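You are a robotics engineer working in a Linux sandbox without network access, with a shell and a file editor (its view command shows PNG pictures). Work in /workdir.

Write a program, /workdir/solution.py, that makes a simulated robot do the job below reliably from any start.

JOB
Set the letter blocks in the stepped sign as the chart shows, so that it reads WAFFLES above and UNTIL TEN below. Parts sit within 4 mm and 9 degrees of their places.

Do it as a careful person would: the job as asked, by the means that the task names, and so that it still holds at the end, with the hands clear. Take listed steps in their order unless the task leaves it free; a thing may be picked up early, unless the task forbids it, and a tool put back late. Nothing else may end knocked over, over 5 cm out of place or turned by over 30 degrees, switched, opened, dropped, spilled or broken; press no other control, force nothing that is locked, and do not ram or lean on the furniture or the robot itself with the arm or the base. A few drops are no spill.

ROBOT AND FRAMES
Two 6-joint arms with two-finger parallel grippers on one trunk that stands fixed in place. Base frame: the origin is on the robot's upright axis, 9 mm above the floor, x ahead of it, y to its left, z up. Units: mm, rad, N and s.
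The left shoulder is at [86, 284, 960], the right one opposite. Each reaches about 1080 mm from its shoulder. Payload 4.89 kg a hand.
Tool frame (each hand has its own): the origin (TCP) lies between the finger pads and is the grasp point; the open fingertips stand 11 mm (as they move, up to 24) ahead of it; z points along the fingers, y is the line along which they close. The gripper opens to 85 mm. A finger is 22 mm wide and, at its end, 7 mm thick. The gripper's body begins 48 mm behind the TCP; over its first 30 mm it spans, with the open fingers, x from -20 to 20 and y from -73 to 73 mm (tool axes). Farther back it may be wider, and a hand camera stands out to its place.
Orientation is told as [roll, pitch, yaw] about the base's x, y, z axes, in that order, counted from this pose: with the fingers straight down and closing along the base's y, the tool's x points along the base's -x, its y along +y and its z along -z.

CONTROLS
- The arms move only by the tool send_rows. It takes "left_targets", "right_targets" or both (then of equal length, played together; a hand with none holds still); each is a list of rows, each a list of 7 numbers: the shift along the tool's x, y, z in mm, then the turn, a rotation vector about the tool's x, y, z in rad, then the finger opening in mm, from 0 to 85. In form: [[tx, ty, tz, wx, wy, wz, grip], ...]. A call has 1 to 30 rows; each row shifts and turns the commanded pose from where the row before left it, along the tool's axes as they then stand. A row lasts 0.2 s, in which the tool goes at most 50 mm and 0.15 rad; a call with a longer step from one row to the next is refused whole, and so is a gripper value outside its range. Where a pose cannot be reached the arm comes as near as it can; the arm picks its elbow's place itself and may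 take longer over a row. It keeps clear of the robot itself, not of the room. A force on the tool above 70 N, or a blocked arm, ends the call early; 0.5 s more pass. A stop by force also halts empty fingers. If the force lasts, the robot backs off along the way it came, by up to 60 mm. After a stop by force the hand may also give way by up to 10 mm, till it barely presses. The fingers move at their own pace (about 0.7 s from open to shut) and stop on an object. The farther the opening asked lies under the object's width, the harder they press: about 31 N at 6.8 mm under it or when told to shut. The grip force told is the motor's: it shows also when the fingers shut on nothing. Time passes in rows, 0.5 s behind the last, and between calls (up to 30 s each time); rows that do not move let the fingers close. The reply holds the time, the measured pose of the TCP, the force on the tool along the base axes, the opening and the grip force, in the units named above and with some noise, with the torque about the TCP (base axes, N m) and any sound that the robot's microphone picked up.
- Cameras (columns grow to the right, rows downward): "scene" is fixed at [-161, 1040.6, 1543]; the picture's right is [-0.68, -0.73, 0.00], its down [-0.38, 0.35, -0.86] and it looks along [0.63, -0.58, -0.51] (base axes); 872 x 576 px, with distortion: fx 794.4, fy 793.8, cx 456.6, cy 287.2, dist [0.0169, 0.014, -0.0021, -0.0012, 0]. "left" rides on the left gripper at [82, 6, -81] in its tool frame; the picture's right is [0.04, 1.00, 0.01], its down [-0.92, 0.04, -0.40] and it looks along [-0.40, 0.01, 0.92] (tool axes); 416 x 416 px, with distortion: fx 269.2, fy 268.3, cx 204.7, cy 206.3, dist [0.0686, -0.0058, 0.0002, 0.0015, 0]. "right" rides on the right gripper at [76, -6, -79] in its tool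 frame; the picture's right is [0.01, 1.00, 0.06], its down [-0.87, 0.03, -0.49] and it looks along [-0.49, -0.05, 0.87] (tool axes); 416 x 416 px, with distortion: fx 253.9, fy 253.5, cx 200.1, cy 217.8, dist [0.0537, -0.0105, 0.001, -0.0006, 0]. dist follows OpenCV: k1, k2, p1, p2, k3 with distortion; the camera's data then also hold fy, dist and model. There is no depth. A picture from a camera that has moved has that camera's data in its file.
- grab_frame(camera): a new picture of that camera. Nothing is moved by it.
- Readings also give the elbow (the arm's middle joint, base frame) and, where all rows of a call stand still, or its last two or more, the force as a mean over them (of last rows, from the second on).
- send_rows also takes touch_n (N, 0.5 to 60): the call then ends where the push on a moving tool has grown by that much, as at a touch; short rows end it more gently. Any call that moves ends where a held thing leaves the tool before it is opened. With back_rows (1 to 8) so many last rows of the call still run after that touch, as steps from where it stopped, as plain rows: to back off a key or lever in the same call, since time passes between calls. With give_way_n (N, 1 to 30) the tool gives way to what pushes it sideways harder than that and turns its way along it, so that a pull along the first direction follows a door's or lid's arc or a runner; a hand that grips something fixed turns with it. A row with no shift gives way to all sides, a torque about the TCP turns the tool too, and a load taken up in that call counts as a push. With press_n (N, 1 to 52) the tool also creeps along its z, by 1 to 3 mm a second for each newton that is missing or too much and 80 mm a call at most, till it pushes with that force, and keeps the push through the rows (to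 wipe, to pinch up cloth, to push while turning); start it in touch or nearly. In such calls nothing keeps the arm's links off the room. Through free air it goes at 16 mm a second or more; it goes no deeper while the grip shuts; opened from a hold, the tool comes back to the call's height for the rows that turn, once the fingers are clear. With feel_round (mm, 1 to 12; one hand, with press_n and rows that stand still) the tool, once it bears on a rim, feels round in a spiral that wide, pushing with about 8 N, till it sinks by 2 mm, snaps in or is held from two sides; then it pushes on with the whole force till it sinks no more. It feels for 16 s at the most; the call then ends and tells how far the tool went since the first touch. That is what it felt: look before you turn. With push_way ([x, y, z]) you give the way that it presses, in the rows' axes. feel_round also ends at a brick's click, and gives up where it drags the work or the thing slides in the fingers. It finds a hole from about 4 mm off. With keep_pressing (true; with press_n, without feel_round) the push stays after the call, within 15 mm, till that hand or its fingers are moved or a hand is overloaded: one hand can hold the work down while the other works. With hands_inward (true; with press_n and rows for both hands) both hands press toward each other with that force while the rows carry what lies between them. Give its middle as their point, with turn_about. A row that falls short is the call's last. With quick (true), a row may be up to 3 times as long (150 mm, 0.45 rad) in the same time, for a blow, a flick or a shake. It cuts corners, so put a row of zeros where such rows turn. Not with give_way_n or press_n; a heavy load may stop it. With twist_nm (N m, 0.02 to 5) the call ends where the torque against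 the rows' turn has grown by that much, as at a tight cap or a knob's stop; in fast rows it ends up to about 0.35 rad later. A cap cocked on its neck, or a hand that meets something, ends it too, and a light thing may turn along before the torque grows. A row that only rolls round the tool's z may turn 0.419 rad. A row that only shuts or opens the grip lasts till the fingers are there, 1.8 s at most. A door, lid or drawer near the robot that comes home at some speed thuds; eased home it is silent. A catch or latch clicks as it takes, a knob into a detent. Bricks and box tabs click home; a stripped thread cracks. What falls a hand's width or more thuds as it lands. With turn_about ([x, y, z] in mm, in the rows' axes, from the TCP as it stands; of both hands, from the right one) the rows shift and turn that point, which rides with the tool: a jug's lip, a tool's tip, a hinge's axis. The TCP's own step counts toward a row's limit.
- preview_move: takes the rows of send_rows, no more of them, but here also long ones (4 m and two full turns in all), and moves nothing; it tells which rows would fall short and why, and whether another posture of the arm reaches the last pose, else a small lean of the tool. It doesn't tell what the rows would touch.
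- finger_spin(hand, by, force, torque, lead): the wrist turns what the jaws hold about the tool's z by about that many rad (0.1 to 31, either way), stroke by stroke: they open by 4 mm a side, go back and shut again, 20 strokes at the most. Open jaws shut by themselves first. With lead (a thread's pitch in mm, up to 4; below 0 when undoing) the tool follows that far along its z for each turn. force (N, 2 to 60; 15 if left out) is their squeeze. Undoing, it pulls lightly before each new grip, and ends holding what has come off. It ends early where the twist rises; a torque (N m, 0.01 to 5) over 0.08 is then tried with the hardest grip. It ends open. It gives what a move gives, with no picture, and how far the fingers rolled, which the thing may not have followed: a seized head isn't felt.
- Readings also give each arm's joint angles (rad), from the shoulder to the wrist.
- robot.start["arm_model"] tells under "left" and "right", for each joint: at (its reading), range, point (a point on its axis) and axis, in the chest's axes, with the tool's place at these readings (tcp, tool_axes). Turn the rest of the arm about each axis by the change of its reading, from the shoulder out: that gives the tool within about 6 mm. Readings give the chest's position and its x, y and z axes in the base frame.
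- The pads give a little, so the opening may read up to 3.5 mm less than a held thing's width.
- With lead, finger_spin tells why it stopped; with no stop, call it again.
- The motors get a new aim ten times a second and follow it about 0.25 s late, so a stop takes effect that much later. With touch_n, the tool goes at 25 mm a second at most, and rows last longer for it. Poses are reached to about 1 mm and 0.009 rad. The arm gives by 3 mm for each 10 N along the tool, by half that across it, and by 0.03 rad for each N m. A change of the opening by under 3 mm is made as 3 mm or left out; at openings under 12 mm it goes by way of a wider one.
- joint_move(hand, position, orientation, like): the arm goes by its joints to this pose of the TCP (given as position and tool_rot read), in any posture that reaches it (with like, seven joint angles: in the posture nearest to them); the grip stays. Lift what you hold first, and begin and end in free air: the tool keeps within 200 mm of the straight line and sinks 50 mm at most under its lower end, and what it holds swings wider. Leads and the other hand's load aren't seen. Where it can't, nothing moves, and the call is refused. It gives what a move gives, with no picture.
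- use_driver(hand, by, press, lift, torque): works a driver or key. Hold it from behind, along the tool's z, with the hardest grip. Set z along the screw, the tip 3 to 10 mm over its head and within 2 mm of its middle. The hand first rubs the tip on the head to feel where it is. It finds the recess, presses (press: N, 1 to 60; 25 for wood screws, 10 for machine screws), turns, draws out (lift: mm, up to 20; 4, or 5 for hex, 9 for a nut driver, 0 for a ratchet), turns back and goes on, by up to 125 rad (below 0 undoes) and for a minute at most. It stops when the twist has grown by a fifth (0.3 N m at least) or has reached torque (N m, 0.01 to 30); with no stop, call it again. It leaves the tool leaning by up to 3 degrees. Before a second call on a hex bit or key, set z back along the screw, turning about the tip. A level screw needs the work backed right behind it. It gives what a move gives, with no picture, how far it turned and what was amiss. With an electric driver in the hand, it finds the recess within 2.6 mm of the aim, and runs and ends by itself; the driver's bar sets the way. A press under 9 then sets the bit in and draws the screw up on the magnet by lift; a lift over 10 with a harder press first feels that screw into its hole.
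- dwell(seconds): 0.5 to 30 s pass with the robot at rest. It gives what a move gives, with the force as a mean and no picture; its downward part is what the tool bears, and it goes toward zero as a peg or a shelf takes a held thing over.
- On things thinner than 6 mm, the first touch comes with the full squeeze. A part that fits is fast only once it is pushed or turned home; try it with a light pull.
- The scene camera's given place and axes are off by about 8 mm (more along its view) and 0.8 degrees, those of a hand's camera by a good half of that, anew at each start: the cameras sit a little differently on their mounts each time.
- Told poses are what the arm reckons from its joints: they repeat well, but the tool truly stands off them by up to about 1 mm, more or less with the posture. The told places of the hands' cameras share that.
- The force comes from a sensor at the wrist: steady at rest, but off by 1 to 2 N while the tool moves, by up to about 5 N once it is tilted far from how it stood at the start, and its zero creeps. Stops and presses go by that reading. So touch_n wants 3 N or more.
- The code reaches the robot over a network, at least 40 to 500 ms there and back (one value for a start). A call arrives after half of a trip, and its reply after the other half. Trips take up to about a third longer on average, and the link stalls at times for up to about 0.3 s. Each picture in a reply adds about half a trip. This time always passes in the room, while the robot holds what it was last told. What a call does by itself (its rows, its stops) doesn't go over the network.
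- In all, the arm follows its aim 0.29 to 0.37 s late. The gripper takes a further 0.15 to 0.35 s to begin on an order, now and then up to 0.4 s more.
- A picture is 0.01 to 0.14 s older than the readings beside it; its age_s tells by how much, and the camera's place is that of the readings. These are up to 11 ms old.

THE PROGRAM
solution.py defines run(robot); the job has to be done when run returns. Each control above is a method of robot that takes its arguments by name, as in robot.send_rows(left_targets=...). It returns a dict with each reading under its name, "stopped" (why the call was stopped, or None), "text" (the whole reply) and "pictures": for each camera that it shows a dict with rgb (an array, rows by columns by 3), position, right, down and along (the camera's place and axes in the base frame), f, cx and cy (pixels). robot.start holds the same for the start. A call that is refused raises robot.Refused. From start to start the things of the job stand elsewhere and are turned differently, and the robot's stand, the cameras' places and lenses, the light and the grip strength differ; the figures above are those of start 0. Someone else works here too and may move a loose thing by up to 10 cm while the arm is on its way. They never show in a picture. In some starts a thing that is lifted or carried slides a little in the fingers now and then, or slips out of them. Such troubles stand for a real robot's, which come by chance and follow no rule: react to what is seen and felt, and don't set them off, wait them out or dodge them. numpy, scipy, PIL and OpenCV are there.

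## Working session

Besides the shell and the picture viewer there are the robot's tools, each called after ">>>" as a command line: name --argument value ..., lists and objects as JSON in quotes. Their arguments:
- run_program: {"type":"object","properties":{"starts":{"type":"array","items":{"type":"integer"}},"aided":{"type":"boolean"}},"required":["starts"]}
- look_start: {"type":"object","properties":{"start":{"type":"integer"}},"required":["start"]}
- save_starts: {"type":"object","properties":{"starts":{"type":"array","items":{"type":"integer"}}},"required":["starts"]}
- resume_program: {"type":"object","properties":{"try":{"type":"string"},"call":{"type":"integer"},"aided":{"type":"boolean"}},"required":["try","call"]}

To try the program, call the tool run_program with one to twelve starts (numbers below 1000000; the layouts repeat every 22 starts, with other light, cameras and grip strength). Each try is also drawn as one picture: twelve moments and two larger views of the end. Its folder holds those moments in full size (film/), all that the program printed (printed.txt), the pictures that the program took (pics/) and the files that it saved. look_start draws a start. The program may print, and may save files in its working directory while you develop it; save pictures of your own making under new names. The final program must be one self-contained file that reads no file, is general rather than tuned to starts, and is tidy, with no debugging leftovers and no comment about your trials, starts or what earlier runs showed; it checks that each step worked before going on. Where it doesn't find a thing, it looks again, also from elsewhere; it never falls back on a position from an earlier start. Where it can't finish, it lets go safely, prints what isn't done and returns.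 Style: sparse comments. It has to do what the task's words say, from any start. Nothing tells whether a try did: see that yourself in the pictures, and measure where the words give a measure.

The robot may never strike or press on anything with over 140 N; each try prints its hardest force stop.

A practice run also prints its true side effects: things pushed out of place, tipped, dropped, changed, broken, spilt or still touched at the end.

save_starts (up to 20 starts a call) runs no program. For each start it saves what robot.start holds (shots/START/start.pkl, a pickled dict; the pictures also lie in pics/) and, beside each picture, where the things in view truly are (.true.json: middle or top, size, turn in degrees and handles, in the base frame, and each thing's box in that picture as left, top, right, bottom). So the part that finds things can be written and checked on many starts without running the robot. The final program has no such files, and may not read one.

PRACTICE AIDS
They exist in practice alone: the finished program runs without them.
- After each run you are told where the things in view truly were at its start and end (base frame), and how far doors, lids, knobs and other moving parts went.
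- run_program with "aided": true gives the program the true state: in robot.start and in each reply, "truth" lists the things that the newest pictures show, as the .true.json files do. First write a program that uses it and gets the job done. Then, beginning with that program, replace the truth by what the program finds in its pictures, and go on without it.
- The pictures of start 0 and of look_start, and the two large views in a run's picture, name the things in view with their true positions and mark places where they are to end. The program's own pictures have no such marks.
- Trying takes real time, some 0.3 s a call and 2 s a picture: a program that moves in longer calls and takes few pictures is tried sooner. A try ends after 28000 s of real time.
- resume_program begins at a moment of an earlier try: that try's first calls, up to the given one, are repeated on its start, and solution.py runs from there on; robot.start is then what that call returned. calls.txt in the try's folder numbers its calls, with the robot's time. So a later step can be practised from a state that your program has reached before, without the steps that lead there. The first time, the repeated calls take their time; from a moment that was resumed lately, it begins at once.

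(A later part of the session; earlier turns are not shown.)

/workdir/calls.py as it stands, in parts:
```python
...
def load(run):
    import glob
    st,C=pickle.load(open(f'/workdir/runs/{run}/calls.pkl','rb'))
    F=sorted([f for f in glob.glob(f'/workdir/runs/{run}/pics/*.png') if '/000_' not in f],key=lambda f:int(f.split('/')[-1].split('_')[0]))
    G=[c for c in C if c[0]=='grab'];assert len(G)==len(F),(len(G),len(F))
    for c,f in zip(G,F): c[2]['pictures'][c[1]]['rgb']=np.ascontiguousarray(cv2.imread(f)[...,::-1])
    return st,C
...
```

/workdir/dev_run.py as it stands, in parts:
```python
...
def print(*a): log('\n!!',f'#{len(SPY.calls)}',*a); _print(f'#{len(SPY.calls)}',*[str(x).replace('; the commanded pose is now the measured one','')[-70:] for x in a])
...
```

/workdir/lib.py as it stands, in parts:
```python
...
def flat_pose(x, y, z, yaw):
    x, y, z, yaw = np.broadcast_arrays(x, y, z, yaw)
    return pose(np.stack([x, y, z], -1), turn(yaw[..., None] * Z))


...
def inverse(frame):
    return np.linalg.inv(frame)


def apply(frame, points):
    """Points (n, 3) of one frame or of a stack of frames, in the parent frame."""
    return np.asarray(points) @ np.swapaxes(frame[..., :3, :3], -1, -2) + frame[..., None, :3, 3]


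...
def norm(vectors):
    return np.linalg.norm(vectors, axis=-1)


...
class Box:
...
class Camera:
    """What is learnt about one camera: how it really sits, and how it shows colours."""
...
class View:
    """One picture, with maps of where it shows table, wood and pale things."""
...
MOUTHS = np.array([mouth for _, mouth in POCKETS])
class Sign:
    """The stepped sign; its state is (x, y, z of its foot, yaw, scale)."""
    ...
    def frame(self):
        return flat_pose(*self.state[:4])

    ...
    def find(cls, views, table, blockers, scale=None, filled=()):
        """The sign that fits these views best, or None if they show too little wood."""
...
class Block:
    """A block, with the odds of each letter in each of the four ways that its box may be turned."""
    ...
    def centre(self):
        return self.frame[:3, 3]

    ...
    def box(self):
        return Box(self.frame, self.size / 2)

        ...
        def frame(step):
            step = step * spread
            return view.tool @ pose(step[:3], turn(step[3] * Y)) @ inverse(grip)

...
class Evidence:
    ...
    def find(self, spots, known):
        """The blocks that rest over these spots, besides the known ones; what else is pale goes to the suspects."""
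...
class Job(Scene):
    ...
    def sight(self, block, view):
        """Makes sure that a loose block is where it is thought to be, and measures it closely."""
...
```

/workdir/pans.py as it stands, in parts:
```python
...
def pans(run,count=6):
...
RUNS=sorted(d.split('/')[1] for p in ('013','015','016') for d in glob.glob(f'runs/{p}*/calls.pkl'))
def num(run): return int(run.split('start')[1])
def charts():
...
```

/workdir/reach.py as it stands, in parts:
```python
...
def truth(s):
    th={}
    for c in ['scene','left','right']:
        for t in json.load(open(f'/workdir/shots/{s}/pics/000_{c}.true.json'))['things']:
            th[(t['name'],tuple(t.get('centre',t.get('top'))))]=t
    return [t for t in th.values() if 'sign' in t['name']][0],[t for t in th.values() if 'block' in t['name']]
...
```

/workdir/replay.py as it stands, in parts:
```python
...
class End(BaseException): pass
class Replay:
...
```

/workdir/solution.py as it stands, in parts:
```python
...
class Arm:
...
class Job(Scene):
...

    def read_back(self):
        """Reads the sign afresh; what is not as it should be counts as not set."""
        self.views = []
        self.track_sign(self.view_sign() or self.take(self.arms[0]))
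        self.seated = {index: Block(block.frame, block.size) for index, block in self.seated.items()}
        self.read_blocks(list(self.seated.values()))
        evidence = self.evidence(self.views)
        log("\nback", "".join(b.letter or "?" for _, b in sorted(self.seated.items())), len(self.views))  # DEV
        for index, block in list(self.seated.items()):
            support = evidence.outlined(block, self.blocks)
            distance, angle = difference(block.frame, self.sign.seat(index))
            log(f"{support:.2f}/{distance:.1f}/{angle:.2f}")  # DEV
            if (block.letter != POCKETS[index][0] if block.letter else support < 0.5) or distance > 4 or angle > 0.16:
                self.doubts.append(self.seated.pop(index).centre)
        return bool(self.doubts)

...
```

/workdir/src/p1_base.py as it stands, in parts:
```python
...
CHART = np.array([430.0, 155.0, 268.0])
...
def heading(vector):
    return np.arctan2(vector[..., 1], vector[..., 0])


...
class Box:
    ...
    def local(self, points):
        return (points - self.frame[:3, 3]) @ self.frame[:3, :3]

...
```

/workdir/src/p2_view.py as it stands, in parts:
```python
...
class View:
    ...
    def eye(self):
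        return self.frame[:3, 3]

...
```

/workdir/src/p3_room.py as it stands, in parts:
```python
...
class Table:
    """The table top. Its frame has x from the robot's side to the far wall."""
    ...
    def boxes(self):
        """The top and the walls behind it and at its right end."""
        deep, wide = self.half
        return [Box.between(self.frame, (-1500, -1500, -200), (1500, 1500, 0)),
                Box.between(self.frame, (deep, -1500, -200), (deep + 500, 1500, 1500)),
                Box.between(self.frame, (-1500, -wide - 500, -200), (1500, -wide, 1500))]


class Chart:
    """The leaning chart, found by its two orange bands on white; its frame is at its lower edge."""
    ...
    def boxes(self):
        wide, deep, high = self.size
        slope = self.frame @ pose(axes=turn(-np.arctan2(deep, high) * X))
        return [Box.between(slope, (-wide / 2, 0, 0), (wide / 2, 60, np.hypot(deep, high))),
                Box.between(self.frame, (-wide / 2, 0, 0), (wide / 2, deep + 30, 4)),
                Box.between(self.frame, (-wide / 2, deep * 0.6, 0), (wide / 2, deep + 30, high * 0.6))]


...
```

```bash
cd /workdir && cat src/p6_arm.py; cat build.py ed.py dev_spy.py dev_run.py lg.sh replay.py t_ins.py
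```

```text
# ---------------------------------------------------------------- moving an arm

OPEN, SHUT = 85.0, 0.0


class Arm:
    FINGER_SPARE, HAND_SPARE, LINK_SPARE = 1.0, 6.0, 12.0

    def __init__(self, robot, name):
        self.robot, self.name = robot, name
        self.shape = Kinematics(robot.start["arm_model"][name], np.array(robot.start["chest position"]))
        self.camera = Camera()
        self.note(robot.start)
        self.grip = OPEN
        self.view = self.look()
        self.window = ndimage.binary_erosion(self.view.clear, iterations=25)
        self.told_mount = inverse(self.tool) @ self.view.told
        lens, along = self.told_mount[:3, 3], self.told_mount[:3, 2]
        self.hand_balls = np.array(
            [(0, y, -68, 22) for y in (-25, 0, 25)] + [(0, y, -92, 26) for y in (-22, 22)]
            + [(0, 0, z, 41) for z in (-112, -135)] + [(-44, y, z, 19) for y in (-10, 10) for z in (-104, -124)]
            + [(*(lens - 14 * along), 24), (*(lens * 0.7 - 50 * Z), 16)], float)

    @property
    def mount(self):
        return self.told_mount @ self.camera.mount(self.camera.correction)

    @property
    def posture(self):
        return self.shape.solve(self.tool)[0]

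    @property
    def holds(self):
        return self.grip == SHUT and self.gap > 5

    def note(self, reply):
        axes = Rotation.from_euler("xyz", reply[self.name + "_tool_rot"]).as_matrix() @ FINGERS_DOWN
        self.tool = pose(reply[self.name + "_position"], axes)
        self.gap = float(reply[self.name + "_finger_gap"])
        self.force = np.array(reply[self.name + "_contact_force"], float)

    def look(self):
        picture = self.robot.grab_frame(camera=self.name)["pictures"][self.name]
        return View(picture, self.camera, self.tool, self.gap)

    def balls(self, postures, gap, load=None):
        """Centres and radii, with room to spare, of balls for the hand with its load and for the links."""
        groups = [finger_balls(gap) + [0, 0, 0, self.FINGER_SPARE], self.hand_balls + [0, 0, 0, self.HAND_SPARE]]
        hand = np.vstack(groups if load is None else groups + [load])
        links, radii = self.shape.link_balls(postures)
        return (apply(self.shape.tool_pose(postures), hand[:, :3]), hand[:, 3]), (links, radii + self.LINK_SPARE)

    def clearance(self, postures, boxes, gap, load=None):
        """The room that the hand and the links have in each posture."""
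        return np.array([room(*balls, boxes) for balls in self.balls(postures, gap, load)])

    def outline(self, posture):
        """Boxes round the arm in a posture, for the other arm to keep off."""
        axes = turn(posture[0] * Z)
        return [Box.between(pose(axes=axes), (centres @ axes - radii[:, None]).min(0) - 10,
                            (centres @ axes + radii[:, None]).max(0) + 10) for centres, radii in self.balls(posture, OPEN)]

    def send(self, tools, grip=None, **options):
        """Sends one row for each pose and tells why the arm stopped, if it did."""
        self.grip = self.grip if grip is None else float(np.clip(grip, SHUT, OPEN))
        for first in range(0, len(tools), 30):
            part = np.array([self.tool, *tools[first:first + 30]])
            steps = inverse(part[:-1]) @ part[1:]
            rows = np.column_stack([steps[:, :3, 3], Rotation.from_matrix(steps[:, :3, :3]).as_rotvec(),
                                    np.full(len(steps), self.grip)])
            try:
                reply = self.robot.send_rows(**{self.name + "_targets": rows.tolist()}, **options)
            except self.robot.Refused as refusal:
                raise Trouble(f"a move was refused: {refusal}") from None
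            self.note(reply)
            if reply["stopped"]:
                return reply["stopped"]
        return None

    def line(self, goal, step=25.0, start=None):
        """Poses along a straight line, drawn in where they are out of reach."""
        start = self.tool if start is None else start
        swing = Rotation.from_matrix(start[:3, :3].T @ goal[:3, :3]).as_rotvec()
        shift = goal[:3, 3] - start[:3, 3]
        count = int(max(norm(shift) / step, norm(swing) / 0.13)) + 1
        shares = np.arange(1, count + 1)[:, None] / count
        tools = pose(start[:3, 3] + shares * shift, start[:3, :3] @ turn(shares * swing))
        return list(self.shape.tool_pose(self.shape.solve(tools)[0]))

    def follow(self, tools, grip=None, **options):
        """Goes through poses in free air and makes sure that the hand has arrived."""
        stopped = self.send(tools, grip, **options)
        if not stopped and norm(self.force) > 15:
            # Rows count from the commanded pose, which lies beyond what the hand has met.
            met, self.tool = self.tool, tools[-1]
            stopped = self.send(self.line(met)) or "it met something"
        distance, angle = difference(self.tool, tools[-1])
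        if not stopped and (distance > 3 or angle > 0.03):
            self.send([self.tool] * 3)
            distance, angle = difference(self.tool, tools[-1])
        if stopped or distance > 8 or angle > 0.08:
            raise Trouble(f"the {self.name} hand did not arrive ({stopped or 'it fell short'})", self.tool[:3, 3])

    def rise(self):
        """Lifts the hand off whatever it touches."""
        self.send(self.line(lifted(self.tool), 15))

        self.send([self.tool] * 2, opening)

    def route(self, goal, boxes, gap, load=None):
        """Tool poses along a clear way to a posture, or None."""
        start = self.posture
        ends = self.clearance(np.array([start, goal]), boxes, gap, load)
        rises = [np.array([0, -up - back / 2, back, 0, 0, 0]) for back in (0, 0.5, 1.0) for up in (0, 0.05, 0.1, 0.18, 0.3)]
        pairs = sorted(itertools.product(rises, repeat=2), key=lambda pair: -pair[0][1] - pair[1][1])
        for first, second in pairs:
            corners = [start, start + first, goal + second, goal]
            postures = np.vstack([start[None]] + [self.leg(a, b) for a, b in zip(corners, corners[1:]) if (a != b).any()])
            tools = self.shape.tool_pose(postures)
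            if (postures[:, 1] < min(-0.6, start[1])).any() or (postures[:, 2] > 2.7).any():
                continue
            travel = np.concatenate([[0], np.cumsum(norm(np.diff(tools[:, :3, 3], axis=0)))])
            wanted = np.minimum(ends[0, 0] + 0.15 * travel, ends[0, 1] + 0.15 * (travel[-1] - travel))
            hand, links = self.clearance(postures, boxes, gap, load)
            if (hand >= np.minimum(20, wanted) - 2).all() and links.min() >= min(0, ends[1].min()) - 3:
                return list(tools[2::2]) + [tools[-1]]
        return None

    def leg(self, start, end):
        """Postures from one to another, two for each row, with a halt at the end."""
        shares = np.linspace(0, 1, 13)
        tools = self.shape.tool_pose(start + shares[:, None] * (end - start))
        steps = inverse(tools[:-1]) @ tools[1:]
        effort = np.maximum(norm(steps[:, :3, 3]) / 42, Rotation.from_matrix(steps[:, :3, :3]).magnitude() / 0.135)
        effort = np.concatenate([[0], np.cumsum(np.maximum(effort, np.abs(end - start)[:3].max() / 12 / 0.14))])
        shares = np.interp(np.linspace(0, effort[-1], 2 * int(effort[-1] + 1) + 1), effort, shares)
        return start + np.concatenate([shares[1:], [1, 1]])[:, None] * (end - start)

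    def viewpoints(self, target, distances, slants):
        """Camera poses that show a point and that the arm can take, with their postures."""
        rows = grid(np.arange(16) * np.pi / 8, np.radians(slants), np.arange(10) * np.pi / 5, (0, 0.35), distances)
        axes = turn(rows[:, :1] * Z) @ turn(rows[:, 1:2] * Y) @ turn(rows[:, 2:3] * Z) @ FINGERS_DOWN
        cameras = pose(target - rows[:, 4:] * axes[:, :, 2], axes @ turn(rows[:, 3:4] * X))
        tools = cameras @ inverse(self.mount)
        postures, fine = self.shape.solve(tools)
        fine &= (tools[:, 2, 2] < -0.5) & (postures[:, 2] > 0.3) & (postures[:, 3] < 0.5) & (np.abs(postures[:, 4]) < 0.8)
        return cameras[fine], postures[fine]

    def would_show(self, cameras, points):
        """Whether each point would be well inside the picture from each camera pose, with the fingers open."""
        local = apply(inverse(cameras), points)
        return (local[..., 2] > 50) & (sample(self.window, self.view.pixels(local)) > 0.5)


# ---------------------------------------------------------------- planning how to move a block

LIFT = 65.0
Move = namedtuple("Move", "cost block arm grip width opening twist goal final")


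def lifted(tools):
    return shifted(tools, LIFT * Z)


def backed_off(tools):
    along = tools[..., :3, 2]
    return shifted(tools, -LIFT * along + 40 * (1 + along[..., 2:]) * Z)


class Planner:
    """Finds a chain of moves that brings a block to a goal, by way of free places on the table if need be."""

    PLAY = 11.0
    RESTS = pose(axes=turn(np.pi / 2 * np.array([0 * X, Y, -Y, X, -X, 2 * Y])))

    def __init__(self, block, boxes, spots, spot_costs):
        self.block, self.boxes, self.spots, self.spot_costs = block, boxes, spots, spot_costs
        self.size = size = block.size
        grips, axis = [], np.eye(3)
        for (closing, entry), side, tilt in itertools.product(
                itertools.permutations(range(3), 2), (1, -1), np.radians(np.arange(-60, 61, 7.5))):
            along = turn(tilt * axis[closing]) @ axis[entry] * -side
            across = np.cross(axis[closing], along)
            tip = side * size / 2 * axis[entry] + along * (20 - 7 * abs(tilt))
            beyond = tip * np.sign(along) + 11 * np.abs(across) - (size / 2 - 2.5)
            tip -= np.sign(along) * np.maximum(beyond, 0) * (np.abs(along) > 0.45)
            from_top = entry == 2 and side == 1
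            grips += [(pose(tip - fingertip(size[closing]) * along, np.column_stack([flip * across, flip * axis[closing], along])),
                       size[closing], (0.6, 0.0, 1.0)[closing] + 0.4 * (not from_top)) for flip in (1, -1)]
        self.grips, self.widths, self.grip_costs = map(np.array, zip(*grips))

    def opening(self, width, twist):
        return min(OPEN, width + self.PLAY + self.size[0] * abs(np.sin(twist)))

    def strain(self, arm, tools, width, opening):
        """How awkward it is to take hold or let go in each tool pose; endless where it can't be done."""
        costs = np.arccos(np.clip(-tools[:, 2, 2], -1, 1))
        for poses, gap, short in ((tools, opening, -1.5), (tools, width, 0), (shifted(tools, 20 * Z), width, -0.5),
                                  (shifted(tools, -25 * tools[:, :3, 2]), opening, 1),
                                  (lifted(tools), width, 25), (backed_off(tools), opening, 25)):
            postures, fine = arm.shape.solve(poses, short)
            costs[~fine] = np.inf
            fine = np.isfinite(costs)
            if fine.any():
                hand, links = arm.clearance(postures[fine], self.boxes[arm], gap)
                costs[fine] += np.where(np.minimum(hand, links) > 0, 0.08, np.inf) * (
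                    0.01 + 2 * ramp(hand, 8, 0) + 2 * ramp(links, 40, 0) + ramp(postures[fine, 2], 0.5, 0.16)
                    + ramp(np.abs(postures[fine, 5]), 2.6, 2.95))
        return costs

    def costs(self, arm, frames, wanted=True, twist=0.0):
        """The strain of each wanted grip on a block in each pose."""
        tools = frames[:, None] @ self.grips
        costs = np.full(tools.shape[:2], np.inf)
        for width in self.size:
            chosen = wanted & (self.widths == width) & (tools[..., 2, 2] < -0.45) & (np.abs(tools[..., 2, 1]) < 0.75)
            if chosen.any():
                costs[chosen] = self.strain(arm, tools[chosen], width, self.opening(width, twist))
        return costs

    def places(self, count, rests):
        """Block poses on the first free spots, and what speaks against each."""
        rows = grid(range(len(self.spots[:count])), np.arange(12) * np.pi / 6, range(rests))
        numbers, rests = rows[:, 0].astype(int), self.RESTS[rows[:, 2].astype(int)]
        frames = flat_pose(*self.spots[numbers].T, rows[:, 1]) @ rests
        return shifted(frames, np.abs(rests[:, 2, :3]) @ self.size[:, None] / 2 * Z), self.spot_costs[numbers]

    def to_pocket(self, seat):
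        ends = {arm: self.costs(arm, seat[None], self.grip_costs == 0) for arm in self.boxes}
        best = min(end.min() for end in ends.values())
        return self.first_move(seat[None], {arm: np.where(end < best + 0.45, 2 * end, np.inf) for arm, end in ends.items()}, True)

    def to_places(self, goals, costs):
        return self.first_move(goals, {arm: self.costs(arm, goals) + costs[:, None] for arm in self.boxes}, False)

    def to_view(self):
        """Toward a place where the block stands upright and faces the robot."""
        goals, costs = self.places(12, 1)
        return self.to_places(goals, costs + goals[:, 0, 3] / 200 - goals[:, 0, 1])

    def aside(self, move, skip):
        """A goal for a block that is already held, on none of the first spots that are to be skipped."""
        goals, costs = self.places(24, 6)
        costs = costs + self.strain(move.arm, goals @ move.grip, move.width, move.opening) + 2 * (goals[:, 2, 2] < 0.9)
        goals, costs = goals.reshape(len(self.spots), -1, 4, 4), costs.reshape(len(self.spots), -1)
        spots = np.flatnonzero(costs.min(1) < costs.min() + 1.5)
        if not len(spots):
            raise Trouble("there is no room to put a block down")
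        spot = spots[skip % len(spots)]
        return goals[spot, np.argmin(costs[spot])]

    def first_move(self, goals, ends, exact):
        """The first move of the shortest chain; ends holds each arm's strain for each goal and grip.

        Fingers that come askew turn a standing block as they shut. That extends the reach but is not exact.
        """
        block = self.block
        free_standing = abs(block.frame[2, 2]) > 0.99 and block.centre[2] - self.spots[0, 2] < self.size[2] / 2 + 3
        twists = sorted(np.arange(-6, 7) / 8, key=abs) if free_standing else [0.0]
        picks = {arm: np.vstack([self.costs(arm, nudged(block.frame, twist * Z)[None], (self.grip_costs == 0) | (twist == 0), twist)
                                 + self.grip_costs + 8 * abs(twist) for twist in twists]) for arm in self.boxes}
        tables = {}
        for stage, (count, rests) in enumerate([(24, 1), (9, 6), (9, 6), (9, 6), (0, 0)]):
            moves = []
            for arm, end in ends.items():
                totals = picks[arm] + end.min(0)
                if exact and stage == 0:
                    totals[int(block.frame[2, 2] > 0.9999):] = np.inf
                twist, grip = np.unravel_index(np.argmin(totals), totals.shape)
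                width = self.widths[grip]
                moves.append(Move(totals.min(), block, arm, self.grips[grip], width, self.opening(width, twists[twist]),
                                  twists[twist], goals[np.argmin(end[:, grip])], stage == 0))
            move = min(moves, key=lambda move: move.cost)
            if np.isfinite(move.cost):
                return move
            if not count or not all(np.isfinite(list(costs.values())).any() for costs in (picks, ends)):
                return None
            goals, costs = self.places(count, rests)
            if rests not in tables:
                tables[rests] = {arm: self.costs(arm, goals) for arm in self.boxes}
            onward = np.min([(table + self.grip_costs + ends[arm].min(0)).min(1) for arm, table in tables[rests].items()], 0)
            ends = {arm: table + (onward + costs + 3)[:, None] for arm, table in tables[rests].items()}


import glob,sys
parts=sorted(glob.glob('/workdir/src/p*.py'))
code=''.join(open(p).read() for p in parts).rstrip()+'\n'
open('/workdir/lib.py','w').write(code)
for extra in sys.argv[1:]: code+='\n\n'+open(extra).read()
open('/workdir/solution.py','w').write(code)
def sub(p,old,new):
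    p='/workdir/src/'+p+'.py';s=open(p).read();assert s.count(old)==1,(p,s.count(old),old);open(p,'w').write(s.replace(old,new))
def span(p,a,b,new):
    p='/workdir/src/'+p+'.py';s=open(p).read();assert s.count(a)==1,(p,s.count(a),a);i=s.index(a);j=s.index(b,i+len(a)) if b else len(s);open(p,'w').write(s[:i]+new+s[j:])
import pickle, time, traceback, sys
np.set_printoptions(precision=2, suppress=True, linewidth=200)
def bare(r):
    r=dict(r); r['pictures']={k:{a:b for a,b in p.items() if a!='rgb'} for k,p in r.get('pictures',{}).items()}; return r
class Spy:
    def __init__(s, robot):
        s.r=robot; s.start=robot.start; s.Refused=robot.Refused; s.calls=[]; s.last=robot.start
    def send_rows(s, **k):
        s.last=s.r.send_rows(**k); s.calls.append(('send',k,bare(s.last)))
        if 'short' in s.last['text']: print('SHORT',len(s.calls),[l for l in s.last['text'].split('\n') if 'short' in l])
        return s.last
    def grab_frame(s, camera):
        r=s.r.grab_frame(camera=camera); s.calls.append(('grab',camera,bare(r))); return r
    def save(s):
        if type(s.r).__name__!='Replay': pickle.dump((bare(s.start),s.calls),open('calls.pkl','wb'))
LOG=[]
def log(*a): LOG.append(' '.join(map(str,a))+' ')
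_print=print
def print(*a): log('\n!!',f'#{len(SPY.calls)}',*a); _print(f'#{len(SPY.calls)}',*[str(x).replace('; the commanded pose is now the measured one','')[-70:] for x in a])
class Done(BaseException): pass
def surveyed(j):
    def b(o,drop=()): return {k:v for k,v in o.__dict__.items() if k not in drop}
    if type(SPY.r).__name__!='Replay':
        pickle.dump(dict(table=b(j.table),chart=b(j.chart,['views']),sign=j.sign.state,racks=[(r.frame,r.half) for r in j.racks],blocks=[(x.frame,x.size,x.odds) for x in j.loose]),open('scene.pkl','wb'))
    HOOK(j)
def HOOK(j): pass
def run(robot):
    global SPY,job
    SPY=Spy(robot)
    try:
        job=Job(SPY); job.work(); job.withdraw()
        print('open',job.open_pockets(),'cpu',round(time.process_time()))
    except Done: pass
    except Exception: traceback.print_exc(file=sys.stdout)
    SPY.save(); open('log.txt','w').write(''.join(LOG)+'\n')
#!/bin/bash
# lg.sh RUN [from line] [count]
sed 's/suspects \[[^a-z]*\]/susp/g; s/held \[[^]]*\] [-0-9.]*/h/g; s/np.int64//g' runs/$1/log.txt | tail -n +${2:-1} | head -${3:-60} | cut -c1-${4:-300}
"""replay a recorded run through a solution file: python3 replay.py RUN [own]"""
import sys,importlib.util
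from calls import *
class End(BaseException): pass
class Replay:
    class Refused(Exception): pass
    def __init__(s,run,stop=None): s.start,s.C=load(run);s.i=0;s.stop=stop or len(s.C)
    def nxt(s,kind):
        if s.i>=s.stop: raise End('end')
        c=s.C[s.i];s.i+=1
        if c[0]!=kind: raise End(f'diverged at {s.i}')
        return c
    def send_rows(s,**k):
        c=s.nxt('send')
        for n in k:
            if 'targets' in n and (n not in c[1] or np.shape(k[n])!=np.shape(c[1][n]) or np.abs(np.subtract(k[n],c[1][n])).max()>3): raise End(f'rows differ at {s.i}')
        return c[2]
    def grab_frame(s,camera): return s.nxt('grab')[2]
def replay(run,stop=None,own=True):
    spec=importlib.util.spec_from_file_location('sol',f'/workdir/runs/{run}/solution.py' if own else '/workdir/solution.py');m=importlib.util.module_from_spec(spec);spec.loader.exec_module(m)
    import os;os.chdir('/workdir/tmp')
    try: m.run(Replay(run,stop))
    except End as e: print(e)
    os.chdir('/workdir')
    return m
"""replay, printing estimate vs truth at each track_sign / work_in"""
from replay import *
import replay as R,importlib.util,os
run=sys.argv[1];stop=int(sys.argv[2]);first=int(sys.argv[3]) if len(sys.argv)>3 else 0
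spec=importlib.util.spec_from_file_location('sol',f'/workdir/runs/{run}/solution.py');m=importlib.util.module_from_spec(spec);spec.loader.exec_module(m)
rp=Replay(run,stop);m._print=lambda *a:None
def tr(name,near):
    for c in rp.C[rp.i-1::-1]:
        T=[t for t in c[2].get('truth') or [] if name in t['name'] and 'centre' in t]
        if T: return min(T,key=lambda t:m.norm(t['centre']-near))
ow=m.Job.work_in
def wi(s,arm,tool,wide):
    g=s.move.grip;b=arm.tool@m.inverse(g);t=tr('block',b[:3,3]);sg=tr('sign',b[:3,3]);A=s.sign.frame[:3,:3];i=rp.i
    eye=(arm.tool@arm.mount)[:3,3]
    r=ow(s,arm,tool,wide)
    if i>first and (tool[2,2]>-.95 or not r): print(i,arm.name[0],'tilt',round(np.degrees(np.arccos(-tool[2,2]))),'eye',((eye-b[:3,3])@A).round(),'block est-true',((b[:3,3]-t['centre'])@A).round(1),'sign est-true',((s.sign.state[:3]+[0,0,31*s.sign.scale]-sg['centre'])@A).round(1),round(np.degrees(s.sign.state[3])%360-sg['yaw']%360,1),r)
    return r
m.Job.work_in=wi
ot=m.Job.track_sign
def ts(s,v,bl=()):
    b=s.sign.state;ot(s,v,bl)
    if m.norm((b-s.sign.state)[:3])>2.5 and rp.i>first: print(rp.i,'jump',((s.sign.state-b)[:3]@s.sign.frame[:3,:3]).round(1),'z',(s.sign.state[2]-s.table.height).round(1))
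m.Job.track_sign=ts
os.chdir('tmp')
try: m.run(rp)
except End as e: print(e)
```

```bash
cd /workdir && cat calls.py; ls runs | tail -30; ls runs/020* | head -20; cat t_chart.py; df -h . | tail -1
```

```text
import sys,pickle
from util import *
def load(run):
    import glob
    st,C=pickle.load(open(f'/workdir/runs/{run}/calls.pkl','rb'))
    F=sorted([f for f in glob.glob(f'/workdir/runs/{run}/pics/*.png') if '/000_' not in f],key=lambda f:int(f.split('/')[-1].split('_')[0]))
    G=[c for c in C if c[0]=='grab'];assert len(G)==len(F),(len(G),len(F))
    for c,f in zip(G,F): c[2]['pictures'][c[1]]['rgb']=np.ascontiguousarray(cv2.imread(f)[...,::-1])
    return st,C
if __name__=='__main__':
    st,C=load(sys.argv[1]);a,b=int(sys.argv[2]),int(sys.argv[3]);ims=[]
    for i,(k,arg,r) in list(enumerate(C,1))[a-1:b]:
        if k=='grab': ims.append(label(r['pictures'][arg]['rgb'][...,::-1],f'{i}{arg[0]}'));
        if len(sys.argv)>4: continue
        if k=='grab': print(i,'grab',arg);continue
        n='left' if 'left_targets' in arg else 'right';R=np.array(arg[n+'_targets'])
        print(i,n[0],len(R),R[:,:3].sum(0).round(2),R[-1,6].round(),{k:v for k,v in arg.items() if 'targ' not in k} or '',r['time'],np.array(r[n+'_position']),np.array(r[n+'_tool_rot']),np.array(r[n+'_contact_force']),r[n+'_finger_gap'],(r['stopped'] or '')[:70])
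    if ims: cv2.imwrite('tmp/m.png',mont(ims,min(len(ims),4 if len(ims)<13 else 6),2 if len(ims)<3 else 1 if len(ims)<13 else .7))
014_start14
015_start110
015_start111
015_start112
015_start113
015_start114
015_start115
015_start116
015_start117
015_start118
015_start119
015_start124
016_start113
016_start115
016_start124
017_start124
018_start124
019_start125
020_start120
020_start121
020_start122
020_start123
020_start124
020_start125
020_start126
020_start127
020_start128
020_start129
020_start130
020_start131
runs/020_start120:
calls.txt
film
film.png
pics
printed.txt
scene.pkl
solution.py

runs/020_start121:
calls.txt
film
film.png
pics
printed.txt
solution.py

runs/020_start122:
calls.txt
film
from pans import *
import time
CH=charts();ims=[]
for r in RUNS:
    V=pans(r);tb=Table(V,740.);t0=time.time();c=Chart(V,tb);t=CH.get(num(r)%22);t0=time.time()-t0
    s=Sign.find(V,tb,c.boxes());g=truth(num(r)%22)[0]
    print(num(r),f'{c.frame[:2,3].round()} s{c.size[0]/CHART[0]:.2f}',t and (((t['centre']-c.frame[:3,3])@c.frame[:3,:3]).round(),round(t['yaw']-np.degrees(heading(c.frame[:3,0]))),t['size']),'sign',s and ((s.state[:2]-g['centre'][:2]).round(),round((np.degrees(s.state[3])-g['yaw']+180)%360-180)),g['size'][0],(tb.half*2).round(),f'{t0:.1f}s',sum(norm(f[0][:2]-c.frame[:2,3])<20 for f in c.fits),round(max(f[1] for f in c.fits),1),round(max([0]+[f[1] for f in c.fits if norm(f[0][:2]-c.frame[:2,3])>60]),1))
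/dev/vda        252G  3.1G   79G   4% /
```

```bash
cd /workdir && cat > t_chart.py <<'E'
from pans import *
import time
CH=charts();ims=[]
for r in RUNS:
    V=pans(r);tb=Table(V,740.);t0=time.time();c=Chart(V,tb);t=CH.get(num(r)%22);t0=time.time()-t0
    s=Sign.find(V,tb,c.boxes());g=truth(num(r)%22)[0]
    print(num(r),f's{c.size[0]/CHART[0]:.2f}',t and (((t['centre']-c.frame[:3,3])@c.frame[:3,:3]).round(),round(t['yaw']-np.degrees(heading(c.frame[:3,0])))),'sign',s and ((s.state[:2]-g['centre'][:2]).round(),round((np.degrees(s.state[3])-g['yaw']+180)%360-180)))
E
python3 t_chart.py | sed 's/array//g'; ls runs/020*/calls.pkl; ./lg.sh 020_start121 1 20 250; cat runs/020_start121/printed.txt | head -20 | cut -c1-200
```

```text
1 s1.00 None sign (([-2., -4.]), 0)
12 s0.92 (([ -2.,  97., 125.]), 1) sign (([-10.,   2.]), 0)
14 s0.88 (([-10.,  91., 120.]), -2) sign (([-12.,   9.]), 0)
6 s1.03 None sign (([4., 2.]), 0)
110 s1.04 None sign (([-1., -3.]), 0)
111 s1.00 None sign (([ 2., -1.]), 0)
112 s1.01 None sign (([-4.,  1.]), 0)
113 s0.99 None sign (([4., 0.]), 1)
114 s1.05 None sign (([ 4., -1.]), -1)
115 s1.01 None sign (([-7.,  3.]), 0)
116 s1.01 None sign (([-4., -2.]), 0)
117 s0.90 None sign (([-2., -5.]), 0)
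118 s0.97 None sign (([ 3., -3.]), 1)
119 s0.98 None sign (([ 1., -0.]), -1)
124 s0.89 (([ -7.,  93., 120.]), 0) sign (([-17., -16.]), 0)
113 s1.00 None sign (([4., 1.]), 1)
115 s1.01 None sign (([-6.,  2.]), 0)
124 s0.89 (([ -7.,  93., 120.]), 0) sign (([-5., -7.]), 0)
runs/020_start123/calls.pkl
runs/020_start125/calls.pkl
runs/020_start126/calls.pkl
runs/020_start127/calls.pkl
runs/020_start128/calls.pkl
runs/020_start129/calls.pkl
runs/020_start130/calls.pkl
runs/020_start131/calls.pkl
#31 While looking: w 11 (right hand): the arm was blocked (forearm on something outside))
#32 While looking: ow 2 (right hand): the arm was blocked (forearm on something outside))
#37 While looking: w 16 (right hand): the arm was blocked (forearm on something outside))
#38 While looking: ow 3 (right hand): the arm was blocked (forearm on something outside))
#39 While looking: ow 3 (right hand): the arm was blocked (forearm on something outside))
#40 While looking: ow 2 (right hand): the arm was blocked (forearm on something outside))
#55 While looking: d did not arrive (stopped in row 13 (right hand): the arm was blocked)
#56 While looking: ow 3 (right hand): the arm was blocked (forearm on something outside))
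#57 While looking: ow 2 (right hand): the arm was blocked (forearm on something outside))
#58 While looking: ow 2 (right hand): the arm was blocked (forearm on something outside))
#67 While looking: d did not arrive (stopped in row 12 (right hand): the arm was blocked)
#68 While looking: ow 2 (right hand): the arm was blocked (forearm on something outside))
#77 While looking: d did not arrive (stopped in row 18 (right hand): the arm was blocked)
#78 While looking: nd did not arrive (stopped in row 2 (right hand): the arm was blocked)sed: can't read runs/020_start121/log.txt: No such file or directory
```

```bash
cd /workdir && cat > snap.py <<'E'
"""replays runs with their own code and stores snapshots at sight / held / track_sign / work_in / read_back"""
from replay import *
import importlib.util,os,copy
def snaps(run,stop=None):
    spec=importlib.util.spec_from_file_location('sol',f'/workdir/runs/{run}/solution.py');m=importlib.util.module_from_spec(spec);spec.loader.exec_module(m)
    rp=Replay(run,stop);m._print=lambda *a:None;S=[]
    ol=m.Arm.look
    def look(s):
        v=ol(s);v.call=rp.i-1;v.gap=s.gap;v.name=s.name;return v
    m.Arm.look=look
    def ctx(j):
        return dict(i=rp.i,cams={a.name:(a.camera.correction.copy(),a.camera.table,a.camera.white) for a in j.arms},table=(j.table.frame,j.table.half,j.table.height,j.table.yaw),chart=(j.chart.frame,j.chart.size),
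            sign=j.sign.state.copy(),racks=[(r.frame,r.half) for r in j.racks],loose=[(b.frame.copy(),b.size,b.letter) for b in j.loose],seated={k:(b.frame.copy(),b.size) for k,b in j.seated.items()})
    def vw(v): return (v.call,v.name,v.tool,v.gap)
    def wrap(cls,name,before,after=None):
        o=getattr(cls,name)
        def f(s,*a):
            d=dict(ctx(m.job),kind=name,**before(s,*a));S.append(d)
            try: r=o(s,*a);d['ok']=True;d['ret']=r;return r
            finally:
                d['end']=rp.i
                if after: d.update(after(s,*a))
        setattr(cls,name,f)
    wrap(m.Job,'sight',lambda s,b,v:dict(view=vw(v),block=s.loose.index(b)),lambda s,b,v:dict(out=b.frame.copy()))
    wrap(m.Job,'track_sign',lambda s,v,bl=():dict(view=vw(v),blockers=[(b.frame,b.half) for b in bl]),lambda s,*a:dict(out=s.sign.state.copy()))
    wrap(m.Block,'held',lambda s,v,g,gap:dict(view=vw(v),grip=g,size=s.size))
    wrap(m.Job,'work_in',lambda s,arm,tool,*a:dict(arm=arm.name,tool=tool,now=arm.tool,grip=s.move.grip,mount=arm.mount))
    wrap(m.Job,'insert',lambda s,i:dict(index=i))
    orb=m.Job.read_back
    def rb(s): S.append(dict(ctx(s),kind='read_back'));raise End('read_back')
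    m.Job.read_back=rb
    os.chdir('/workdir/tmp')
    try: m.run(rp)
    except End as e: print(run,e,len(S))
    os.chdir('/workdir');pickle.dump(S,open(f'runs/{run}/snaps.pkl','wb'))
if __name__=='__main__':
    for r in sys.argv[1:]: snaps(r)
E
(for r in 123 125 126 127; do python3 snap.py 020_start$r; done) & (for r in 128 129 130 131; do python3 snap.py 020_start$r; done); wait
python3 - <<'E'
import pickle
st,C=pickle.load(open('/workdir/runs/020_start123/calls.pkl','rb'))
print(st['arm_model']['left']['range'])
E
```

```text
020_start128 read_back 94
020_start129 read_back 98
020_start130 read_back 97
020_start123 read_back 192
020_start131 read_back 97
020_start125 read_back 97
020_start126 read_back 132
020_start127 read_back 106
[[-2.96706, 2.96706], [-1.65806, 1.95477], [0.0, 0.0], [0.03491, 2.86234], [-1.15192, 4.76475], [-2.96706, 2.96706], [-3.05433, 3.05433]]
```

```bash
cd /workdir && cat > sn.py <<'E'
from calls import *
from lib import *
import lib,glob
lib.log=lambda *a:None
np.set_printoptions(precision=1,suppress=True,linewidth=200)
SRUNS=sorted(f.split('/')[-2] for f in glob.glob('/workdir/runs/*/snaps.pkl'))
def truth_at(C,i,name,near):
    for c in C[i::-1]:
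        T=[t for t in c[2].get('truth') or [] if name in t['name'] and 'centre' in t]
        if T: return min(T,key=lambda t:norm(t['centre']-near))
def build(d):
    j=Job.__new__(Job);j.table=Table.__new__(Table);j.table.frame,j.table.half,j.table.height,j.table.yaw=d['table']
    j.chart=Chart.__new__(Chart);j.chart.frame,j.chart.size=d['chart'];j.sign=Sign(d['sign']);j.racks=[Box(*r) for r in d['racks']]
    j.loose=[Block(f.copy(),s) for f,s,l in d['loose']];j.seated={k:Block(f.copy(),s) for k,(f,s) in d['seated'].items()};j.views=[];j.doubts=[];j.sign_lost=False
    j.cams={}
    for n,(c,t,w) in d['cams'].items(): k=j.cams[n]=Camera();k.correction,k.table,k.white=c,t,w
    return j
def view_of(j,C,v):
    call,name,tool,gap=v;return View(C[call][2]['pictures'][name],j.cams[name],tool,gap)
def each(kind,runs=None):
    for r in runs or SRUNS:
        st,C=load(r)
        for d in pickle.load(open(f'/workdir/runs/{r}/snaps.pkl','rb')):
            if d['kind'] in kind: yield r,C,d
E
cat > t_mom.py <<'E'
from sn import *
np.set_printoptions(precision=1,suppress=True,linewidth=200)
n=0
for r,C,d in each(['work_in']):
    i=d['i'];a=d['arm'];b=d['now']@inverse(d['grip']);t=truth_at(C,i-1,'block',b[:3,3]);sg=truth_at(C,i-1,'sign',b[:3,3]);A=flat_pose(*d['sign'][:4])[:3,:3]
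    goal=(d['tool']@inverse(d['grip']))[:3,3]+(t['centre']-b[:3,3])
    S=flat_pose(*sg['centre'],np.radians(sg['yaw']));loc=apply(inverse(S),[goal])[0];sc=d['sign'][4]
    off=loc[:2]-MOUTHS[np.argmin(norm(MOUTHS[:,:2]*sc-loc[:2])),:2]*sc
    r0,r1=C[i-1][2],C[i][2];F=np.subtract(r1[a+'_contact_force'],r0[a+'_contact_force']);M=1000*np.subtract(r1[a+'_moment'],r0[a+'_moment'])
    h=r1[a+'_position'][2]-d['tool'][2,3]
    foot=(d['tool']@inverse(d['grip']))[:3,3]-24*sc*Z-d['tool'][:3,3]
    M=(M-np.cross(foot,F))@A;F=F@A
    n+=1
    if h>2.5 or n%8==0: print(r[-3:],i,a[0],'t',round(np.degrees(np.arccos(-d['tool'][2,2]))),'off',off,f'h {h:.1f}','F',F,'at',np.array([-M[1],M[0]])/F[2],d.get('ret'))
E
python3 t_mom.py
```

```text
Traceback (most recent call last):
  File "/workdir/t_mom.py", line 9, in <module>
    r0,r1=C[i-1][2],C[i][2];F=np.subtract(r1[a+'_contact_force'],r0[a+'_contact_force']);M=1000*np.subtract(r1[a+'_moment'],r0[a+'_moment'])
                                                                 ~~^^^^^^^^^^^^^^^^^^^^
KeyError: 'left_contact_force'
```

```bash
cd /workdir && sed -i 's/r0,r1=C\[i-1\]\[2\]/r0,r1=C[i-2][2]/' t_mom.py && python3 t_mom.py
```

```text
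123 102 l t 37 off [-4.1 -0.5] h 10.9 F [0.8 0.  1.1] at [-104.6   -7.4] False
123 109 l t 37 off [-3.4 -0.8] h 11.2 F [ 0.2 -0.1  0.5] at [88.6  4.5] False
123 155 l t 38 off [-2.9 -0.7] h 2.9 F [2.7 0.5 7.4] at [-25.3  -1.1] False
123 163 l t 38 off [-1.3 -1.1] h 2.7 F [1.8 0.6 7.9] at [-12.4   4.7] False
123 241 l t 7 off [-1.1  0.5] h -0.7 F [2.7 0.  1.2] at [ 0.7 33.1] True
123 399 l t 30 off [-3.3  0.1] h 10.0 F [-0.2  0.2  0.7] at [102.6 -65.4] False
123 406 l t 30 off [-4.3  0.8] h 10.3 F [ 0.4 -0.   1.3] at [-50.6 -35.7] False
123 482 l t 30 off [-4.   0.7] h 10.2 F [-0.3  0.1  2.2] at [ -1.7 -21.1] False
123 489 l t 30 off [-3.5  1. ] h 10.4 F [0.3 0.1 1.5] at [-39.6 -14.8] False
123 671 l t 30 off [-2.9  0.9] h 10.1 F [-0.4 -0.7  1. ] at [100.6 111.8] True
123 724 l t 23 off [-3.  0.] h 10.5 F [ 0.9 -0.3  1.1] at [-143.8   46. ] False
123 731 l t 23 off [-2.9  0.6] h 9.8 F [ 0.6 -0.6  1.8] at [-66.9  55.6] False
125 159 l t 0 off [ 0.6 -0.2] h 0.9 F [-0.9 -1.2  6.7] at [-10.3   3.4] True
125 288 l t 0 off [-0.2 -0.6] h -0.2 F [0.1 0.  4.2] at [-29.9 -23.8] True
126 387 l t 23 off [-0.2 -0.7] h 1.1 F [ 2.7 -2.   6.7] at [-24.6  -0.2] True
126 400 l t 38 off [ 3.4 -0.1] h 11.7 F [-0.4 -0.7  1.1] at [ 26.2 111.3] False
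126 407 l t 38 off [ 2.9 -0.6] h 12.1 F [-1.5  0.5  1.4] at [160.5 -54.3] False
126 510 l t 0 off [0.1 0.3] h 1.0 F [-0.5 -0.7  5.2] at [ 0.7 -8.1] True
127 139 l t 0 off [ 0.3 -1.4] h 9.6 F [ 0.   0.  -0.7] at [-61.6 100.8] True
127 199 r t 0 off [0.2 0.4] h 0.3 F [ 0.3 -0.5  4.1] at [14.3 -6.3] True
127 241 l t 0 off [ 0.9 -1.1] h 11.1 F [-0.2  0.2  1.2] at [ 46.  -19.8] False
127 324 r t 0 off [ 0.4 -0.3] h -1.3 F [-0.6 -0.1 -0.4] at [-310.5   -7.4] True
128 175 l t 0 off [-0.2 -0.9] h 1.6 F [ 0.2 -0.5  0.9] at [-72.3  92.2] True
129 84 l t 0 off [-0.8 -0.1] h 1.6 F [1.1 1.1 6.1] at [-11.1   4.1] True
129 207 l t 0 off [-0.5  0.7] h 1.5 F [1.1 1.2 6.3] at [-20.   -4.2] True
129 233 l t 0 off [0.3 0.5] h 2.5 F [-2.9  0.7  8.8] at [17.3  2. ] False
130 90 l t 37 off [-0.1 -0.4] h -1.0 F [0.4 0.1 2.8] at [-3.   0.9] True
130 196 l t 15 off [-1.   0.1] h -1.8 F [ 0.6 -0.3  1.4] at [-41.5  -9.2] True
130 248 l t 0 off [-0.8  0. ] h 8.6 F [-0.   0.4  0.4] at [264.9  70.9] True
131 105 l t 0 off [-0.1  0.1] h -0.3 F [ 0.4 -1.5  2.8] at [-42.5  79.9] True
131 223 l t 7 off [-1.6  0.4] h -0.4 F [ 3.2 -0.6  3.7] at [-45.    6.3] True
```

```bash
cd /workdir && sed -i 's/r0,r1=C\[i-2\]\[2\],C\[i\]\[2\]/r0,r1=C[i-2][2],C[d["end"]-1][2]/; s/if h>2.5 or n%8==0/if h>2.5/' t_mom.py && python3 t_mom.py; cat > t_sight.py <<'E'
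from sn import *
R=[]
for r,C,d in each(['sight']):
    j=build(d);v=view_of(j,C,d['view']);b=j.loose[d['block']];t=truth_at(C,d['view'][0],'block',b.centre);A=b.frame[:3,:3]
    e0=(b.centre-t['centre'])@A;e1=(d['out'][:3,3]-t['centre'])@A;eye=b.box.local(v.eye);up=v.eye[2]-b.centre[2]
    try: j.sight(b,v);ok=True
    except Trouble: ok=False
    e2=(b.centre-t['centre'])@A;R.append((*e0,*e1,*e2))
    if max(norm(e1),norm(e2))>1.6 or not ok or not d.get('ok'): print(r[-3:],d['i'],'eye',eye.round(),round(up),'prior',e0,'old',e1,d.get('ok'),'new',e2,ok)
R=np.array(R);print(len(R),np.percentile(abs(R),[50,90],axis=0).round(2))
E
python3 t_sight.py
```

```text
123 102 l t 37 off [-4.1 -0.5] h 11.0 F [ 0.8 -1.6  6.1] at [-29.3  13. ] False
123 109 l t 37 off [-3.4 -0.8] h 11.2 F [-0.7  0.2  6.1] at [-0.1 -6.9] False
123 155 l t 38 off [-2.9 -0.7] h 2.9 F [2.3 0.3 8.9] at [-17.6   4.5] False
123 163 l t 38 off [-1.3 -1.1] h 2.7 F [ 1.6  1.1 10.5] at [-11.1   1. ] False
123 399 l t 30 off [-3.3  0.1] h 10.0 F [-0.6  1.1  6.8] at [ -1.5 -19.7] False
123 406 l t 30 off [-4.3  0.8] h 10.4 F [-0.3  0.1  7.4] at [-19.4  -9.4] False
123 482 l t 30 off [-4.   0.7] h 10.2 F [ 0.1 -1.3  6.9] at [-24.9   7. ] False
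123 489 l t 30 off [-3.5  1. ] h 10.4 F [ 0.1 -0.   6.3] at [-20.7  10.5] False
123 724 l t 23 off [-3.  0.] h 10.3 F [0.2 0.5 6.1] at [-29.8 -12.7] False
123 731 l t 23 off [-2.9  0.6] h 9.8 F [0.  0.2 6.1] at [-28.7   0. ] False
126 400 l t 38 off [ 3.4 -0.1] h 11.8 F [-2.3 -0.6  6.1] at [45.  33.9] False
126 407 l t 38 off [ 2.9 -0.6] h 11.9 F [-1.3  0.6  5.4] at [ 32.6 -11.2] False
127 241 l t 0 off [ 0.9 -1.1] h 11.0 F [ 0.1 -1.2  6.8] at [6.9 6.9] False
129 233 l t 0 off [0.3 0.5] h 2.5 F [-3.1  1.1  8.8] at [26.4 -6.5] False
123 95 eye [-167.   -0.  105.] 105 prior [-0.7 -0.4 -0.2] old [ 2.   0.6 -0.2] True new [ 2.   0.6 -0.2] True
123 120 eye [-167.   -0.  103.] 103 prior [ 1.5 -0.5 -0.2] old [ 2.4 -0.8 -0.2] True new [ 2.4 -0.8 -0.2] True
123 148 eye [-168.   -3.  106.] 106 prior [ 2.4 -0.8 -0.2] old [ 2.  -1.  -0.2] True new [ 2.  -1.  -0.2] True
123 175 eye [-165.   -1.  107.] 107 prior [-0.5 -0.5 -0.2] old [ 2.1 -0.7 -0.2] True new [ 2.1 -0.7 -0.2] True
123 207 eye [-167.   -1.  106.] 106 prior [ 2.1 -0.8 -0.2] old [ 2.6 -0.8 -0.2] True new [ 2.6 -0.8 -0.2] True
123 221 eye [-155.   -2.  122.] 122 prior [-1.7  0.6 -0.2] old [ 1.8 -0.4 -0.2] True new [ 1.8 -0.4 -0.2] True
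123 322 eye [157.  -9. 109.] 109 prior [ 2.  -1.6 -0.2] old [ 3.3 -1.  -0.2] True new [ 3.3 -1.  -0.2] True
123 348 eye [-145.   10.  126.] 126 prior [-1.1  0.7 -0.2] old [-1.6  0.6 -0.2] True new [-1.6  0.6 -0.2] True
123 392 eye [-155.   -2.  125.] 125 prior [-0.2 -0.3 -0.2] old [ 2.2 -0.7 -0.2] True new [ 2.2 -0.7 -0.2] True
123 416 eye [-154.   -2.  122.] 122 prior [ 2.7  0.1 -0.2] old [ 1.7 -0.8 -0.2] True new [ 1.7 -0.8 -0.2] True
123 464 eye [ -1. -66. 206.] 206 prior [-1.4 -1.3  5.8] old [-0.4 -2.4  5.8] True new [-0.4 -2.4  5.8] True
123 475 eye [-155.   -0.  122.] 122 prior [-0.2  0.3 -0.2] old [ 2.2 -0.1 -0.2] True new [ 2.2 -0.1 -0.2] True
123 513 eye [-154.   -1.  123.] 123 prior [ 1.3 -0.3 -0.2] old [ 1.7 -0.2 -0.2] True new [ 1.7 -0.2 -0.2] True
123 650 eye [175.  -0.  87.] 87 prior [-1.   0.2 -0.2] old [-9.5 -0.1 -0.2] None new [-9.5 -0.1 -0.2] False
123 664 eye [-155.   -1.  123.] 123 prior [-0.7 -0.6 -0.2] old [ 1.6 -0.9 -0.2] True new [ 1.6 -0.9 -0.2] True
123 678 eye [ -0. 114. 176.] 114 prior [ 0.9 -1.   1.3] old [ 0.8 -1.  -2.7] True new [ 0.8 -1.  -2.7] True
123 704 eye [  1.  95. 185.] 95 prior [-0.2 -1.   0.8] old [ 0.5 -1.  -2.2] True new [ 0.5 -1.  -2.2] True
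123 717 eye [-137.   -1.  138.] 138 prior [ 0.8 -0.2 -0.2] old [ 2.1  0.2 -0.2] True new [ 2.1  0.2 -0.2] True
123 741 eye [-136.   -1.  137.] 137 prior [ 1.2 -1.1 -0.2] old [ 1.7 -0.6 -0.2] True new [ 1.7 -0.6 -0.2] True
123 795 eye [-137.   -1.  137.] 137 prior [-0.6 -1.2 -0.2] old [ 1.9 -0.9 -0.2] True new [ 1.9 -0.9 -0.2] True
126 135 eye [  -6. -121.  149.] 149 prior [ 0.1 -0.5 -0.9] old [-0.  -0.2 -0.9] None new [-0.  -0.2 -0.9] False
126 143 eye [  -5. -121.  150.] 150 prior [-0.8 -1.4 -0.9] old [-0.   0.1 -0.9] None new [-0.   0.1 -0.9] False
126 151 eye [  -5. -120.  150.] 150 prior [-0.8 -1.1 -0.9] old [ 0.1  0.2 -0.9] None new [ 0.1  0.2 -0.9] False
126 159 eye [  -5. -120.  150.] 150 prior [-0.8 -1.2 -0.9] old [-0.   0.3 -0.9] None new [-0.   0.3 -0.9] False
126 167 eye [  -5. -121.  149.] 149 prior [-0.8 -1.3 -0.9] old [-0.  -0.1 -0.9] None new [-0.  -0.1 -0.9] False
126 201 eye [  -5. -120.  150.] 150 prior [-0.7 -1.2 -0.9] old [ 0.1  0.2 -0.9] None new [ 0.1  0.2 -0.9] False
126 209 eye [  -5. -121.  150.] 150 prior [-0.8 -1.3 -0.9] old [ 0.2  0.2 -0.9] None new [ 0.2  0.2 -0.9] False
126 217 eye [  -4. -121.  149.] 149 prior [-0.9 -0.9 -0.9] old [ 0.1  0.1 -0.9] None new [ 0.1  0.1 -0.9] False
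126 225 eye [  -5. -121.  149.] 149 prior [-0.7 -1.3 -0.9] old [ 0.1 -0.2 -0.9] None new [ 0.1 -0.2 -0.9] False
126 233 eye [  -5. -120.  150.] 150 prior [-0.8 -1.  -0.9] old [ 0.  -0.  -0.9] None new [ 0.  -0.  -0.9] False
126 241 eye [  -6. -120.  150.] 150 prior [-0.8 -1.2 -0.9] old [-0.1  0.5 -0.9] None new [-0.1  0.5 -0.9] False
126 249 eye [  -5. -121.  149.] 149 prior [-0.7 -1.1 -0.9] old [ 0.1 -0.1 -0.9] None new [ 0.1 -0.1 -0.9] False
126 257 eye [  -5. -120.  149.] 149 prior [-0.7 -1.2 -0.9] old [-0.1  0.  -0.9] None new [-0.1  0.  -0.9] False
126 265 eye [  -5. -121.  149.] 149 prior [-0.7 -1.2 -0.9] old [ 0.2  0.3 -0.9] None new [ 0.2  0.3 -0.9] False
126 273 eye [  -5. -121.  150.] 150 prior [-0.7 -1.  -0.9] old [ 0.  -0.  -0.9] None new [ 0.  -0.  -0.9] False
126 380 eye [ 17.  -6. 200.] 200 prior [ 1.  -0.8 -0.9] old [ 0.5 -1.3 -0.9] True new [ 0.5 -1.3 -0.9] True
126 393 eye [-167.    6.  102.] 102 prior [-0.4  0.9 -0.9] old [-1.9  0.4 -0.9] True new [-1.9  0.4 -0.9] True
126 417 eye [-167.    5.  103.] 103 prior [-2.3  1.2 -0.9] old [ 2.6  0.7 -0.9] True new [ 2.6  0.7 -0.9] True
126 488 eye [-84.   5. 173.] 173 prior [ 0.3  1.  -0.9] old [ 0.4  1.3 -0.9] True new [ 0.4  1.3 -0.9] True
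127 118 eye [-87.  -5. 173.] 173 prior [ 0.1  0.3 -0.7] old [ 1.6 -0.4 -0.7] True new [ 1.6 -0.4 -0.7] True
127 175 eye [-167.   -0.  105.] 105 prior [-0.1 -1.2 -0.7] old [-1.8  3.7 -0.7] None new [-1.8  3.7 -0.7] False
130 150 eye [-76.  -3. 169.] 169 prior [ 1.1 -0.8 -1. ] old [ 1.3 -0.1 -1. ] True new [ 1.3 -0.1 -1. ] True
130 278 eye [ 14.  -2. 196.] 196 prior [-1.9 -1.8 -1. ] old [-0.4 -1.2 -1. ] True new [-0.4 -1.2 -1. ] True
131 282 eye [-135.    0.  135.] 135 prior [-0.3  1.2 -0.1] old [-0.8  1.6 -0.1] True new [-0.8  1.6 -0.1] True
195 [[0.6 0.5 0.3 0.5 0.3 0.3 0.5 0.3 0.3]
 [1.5 1.2 1.  1.6 0.9 1.  1.6 0.9 1. ]]
```

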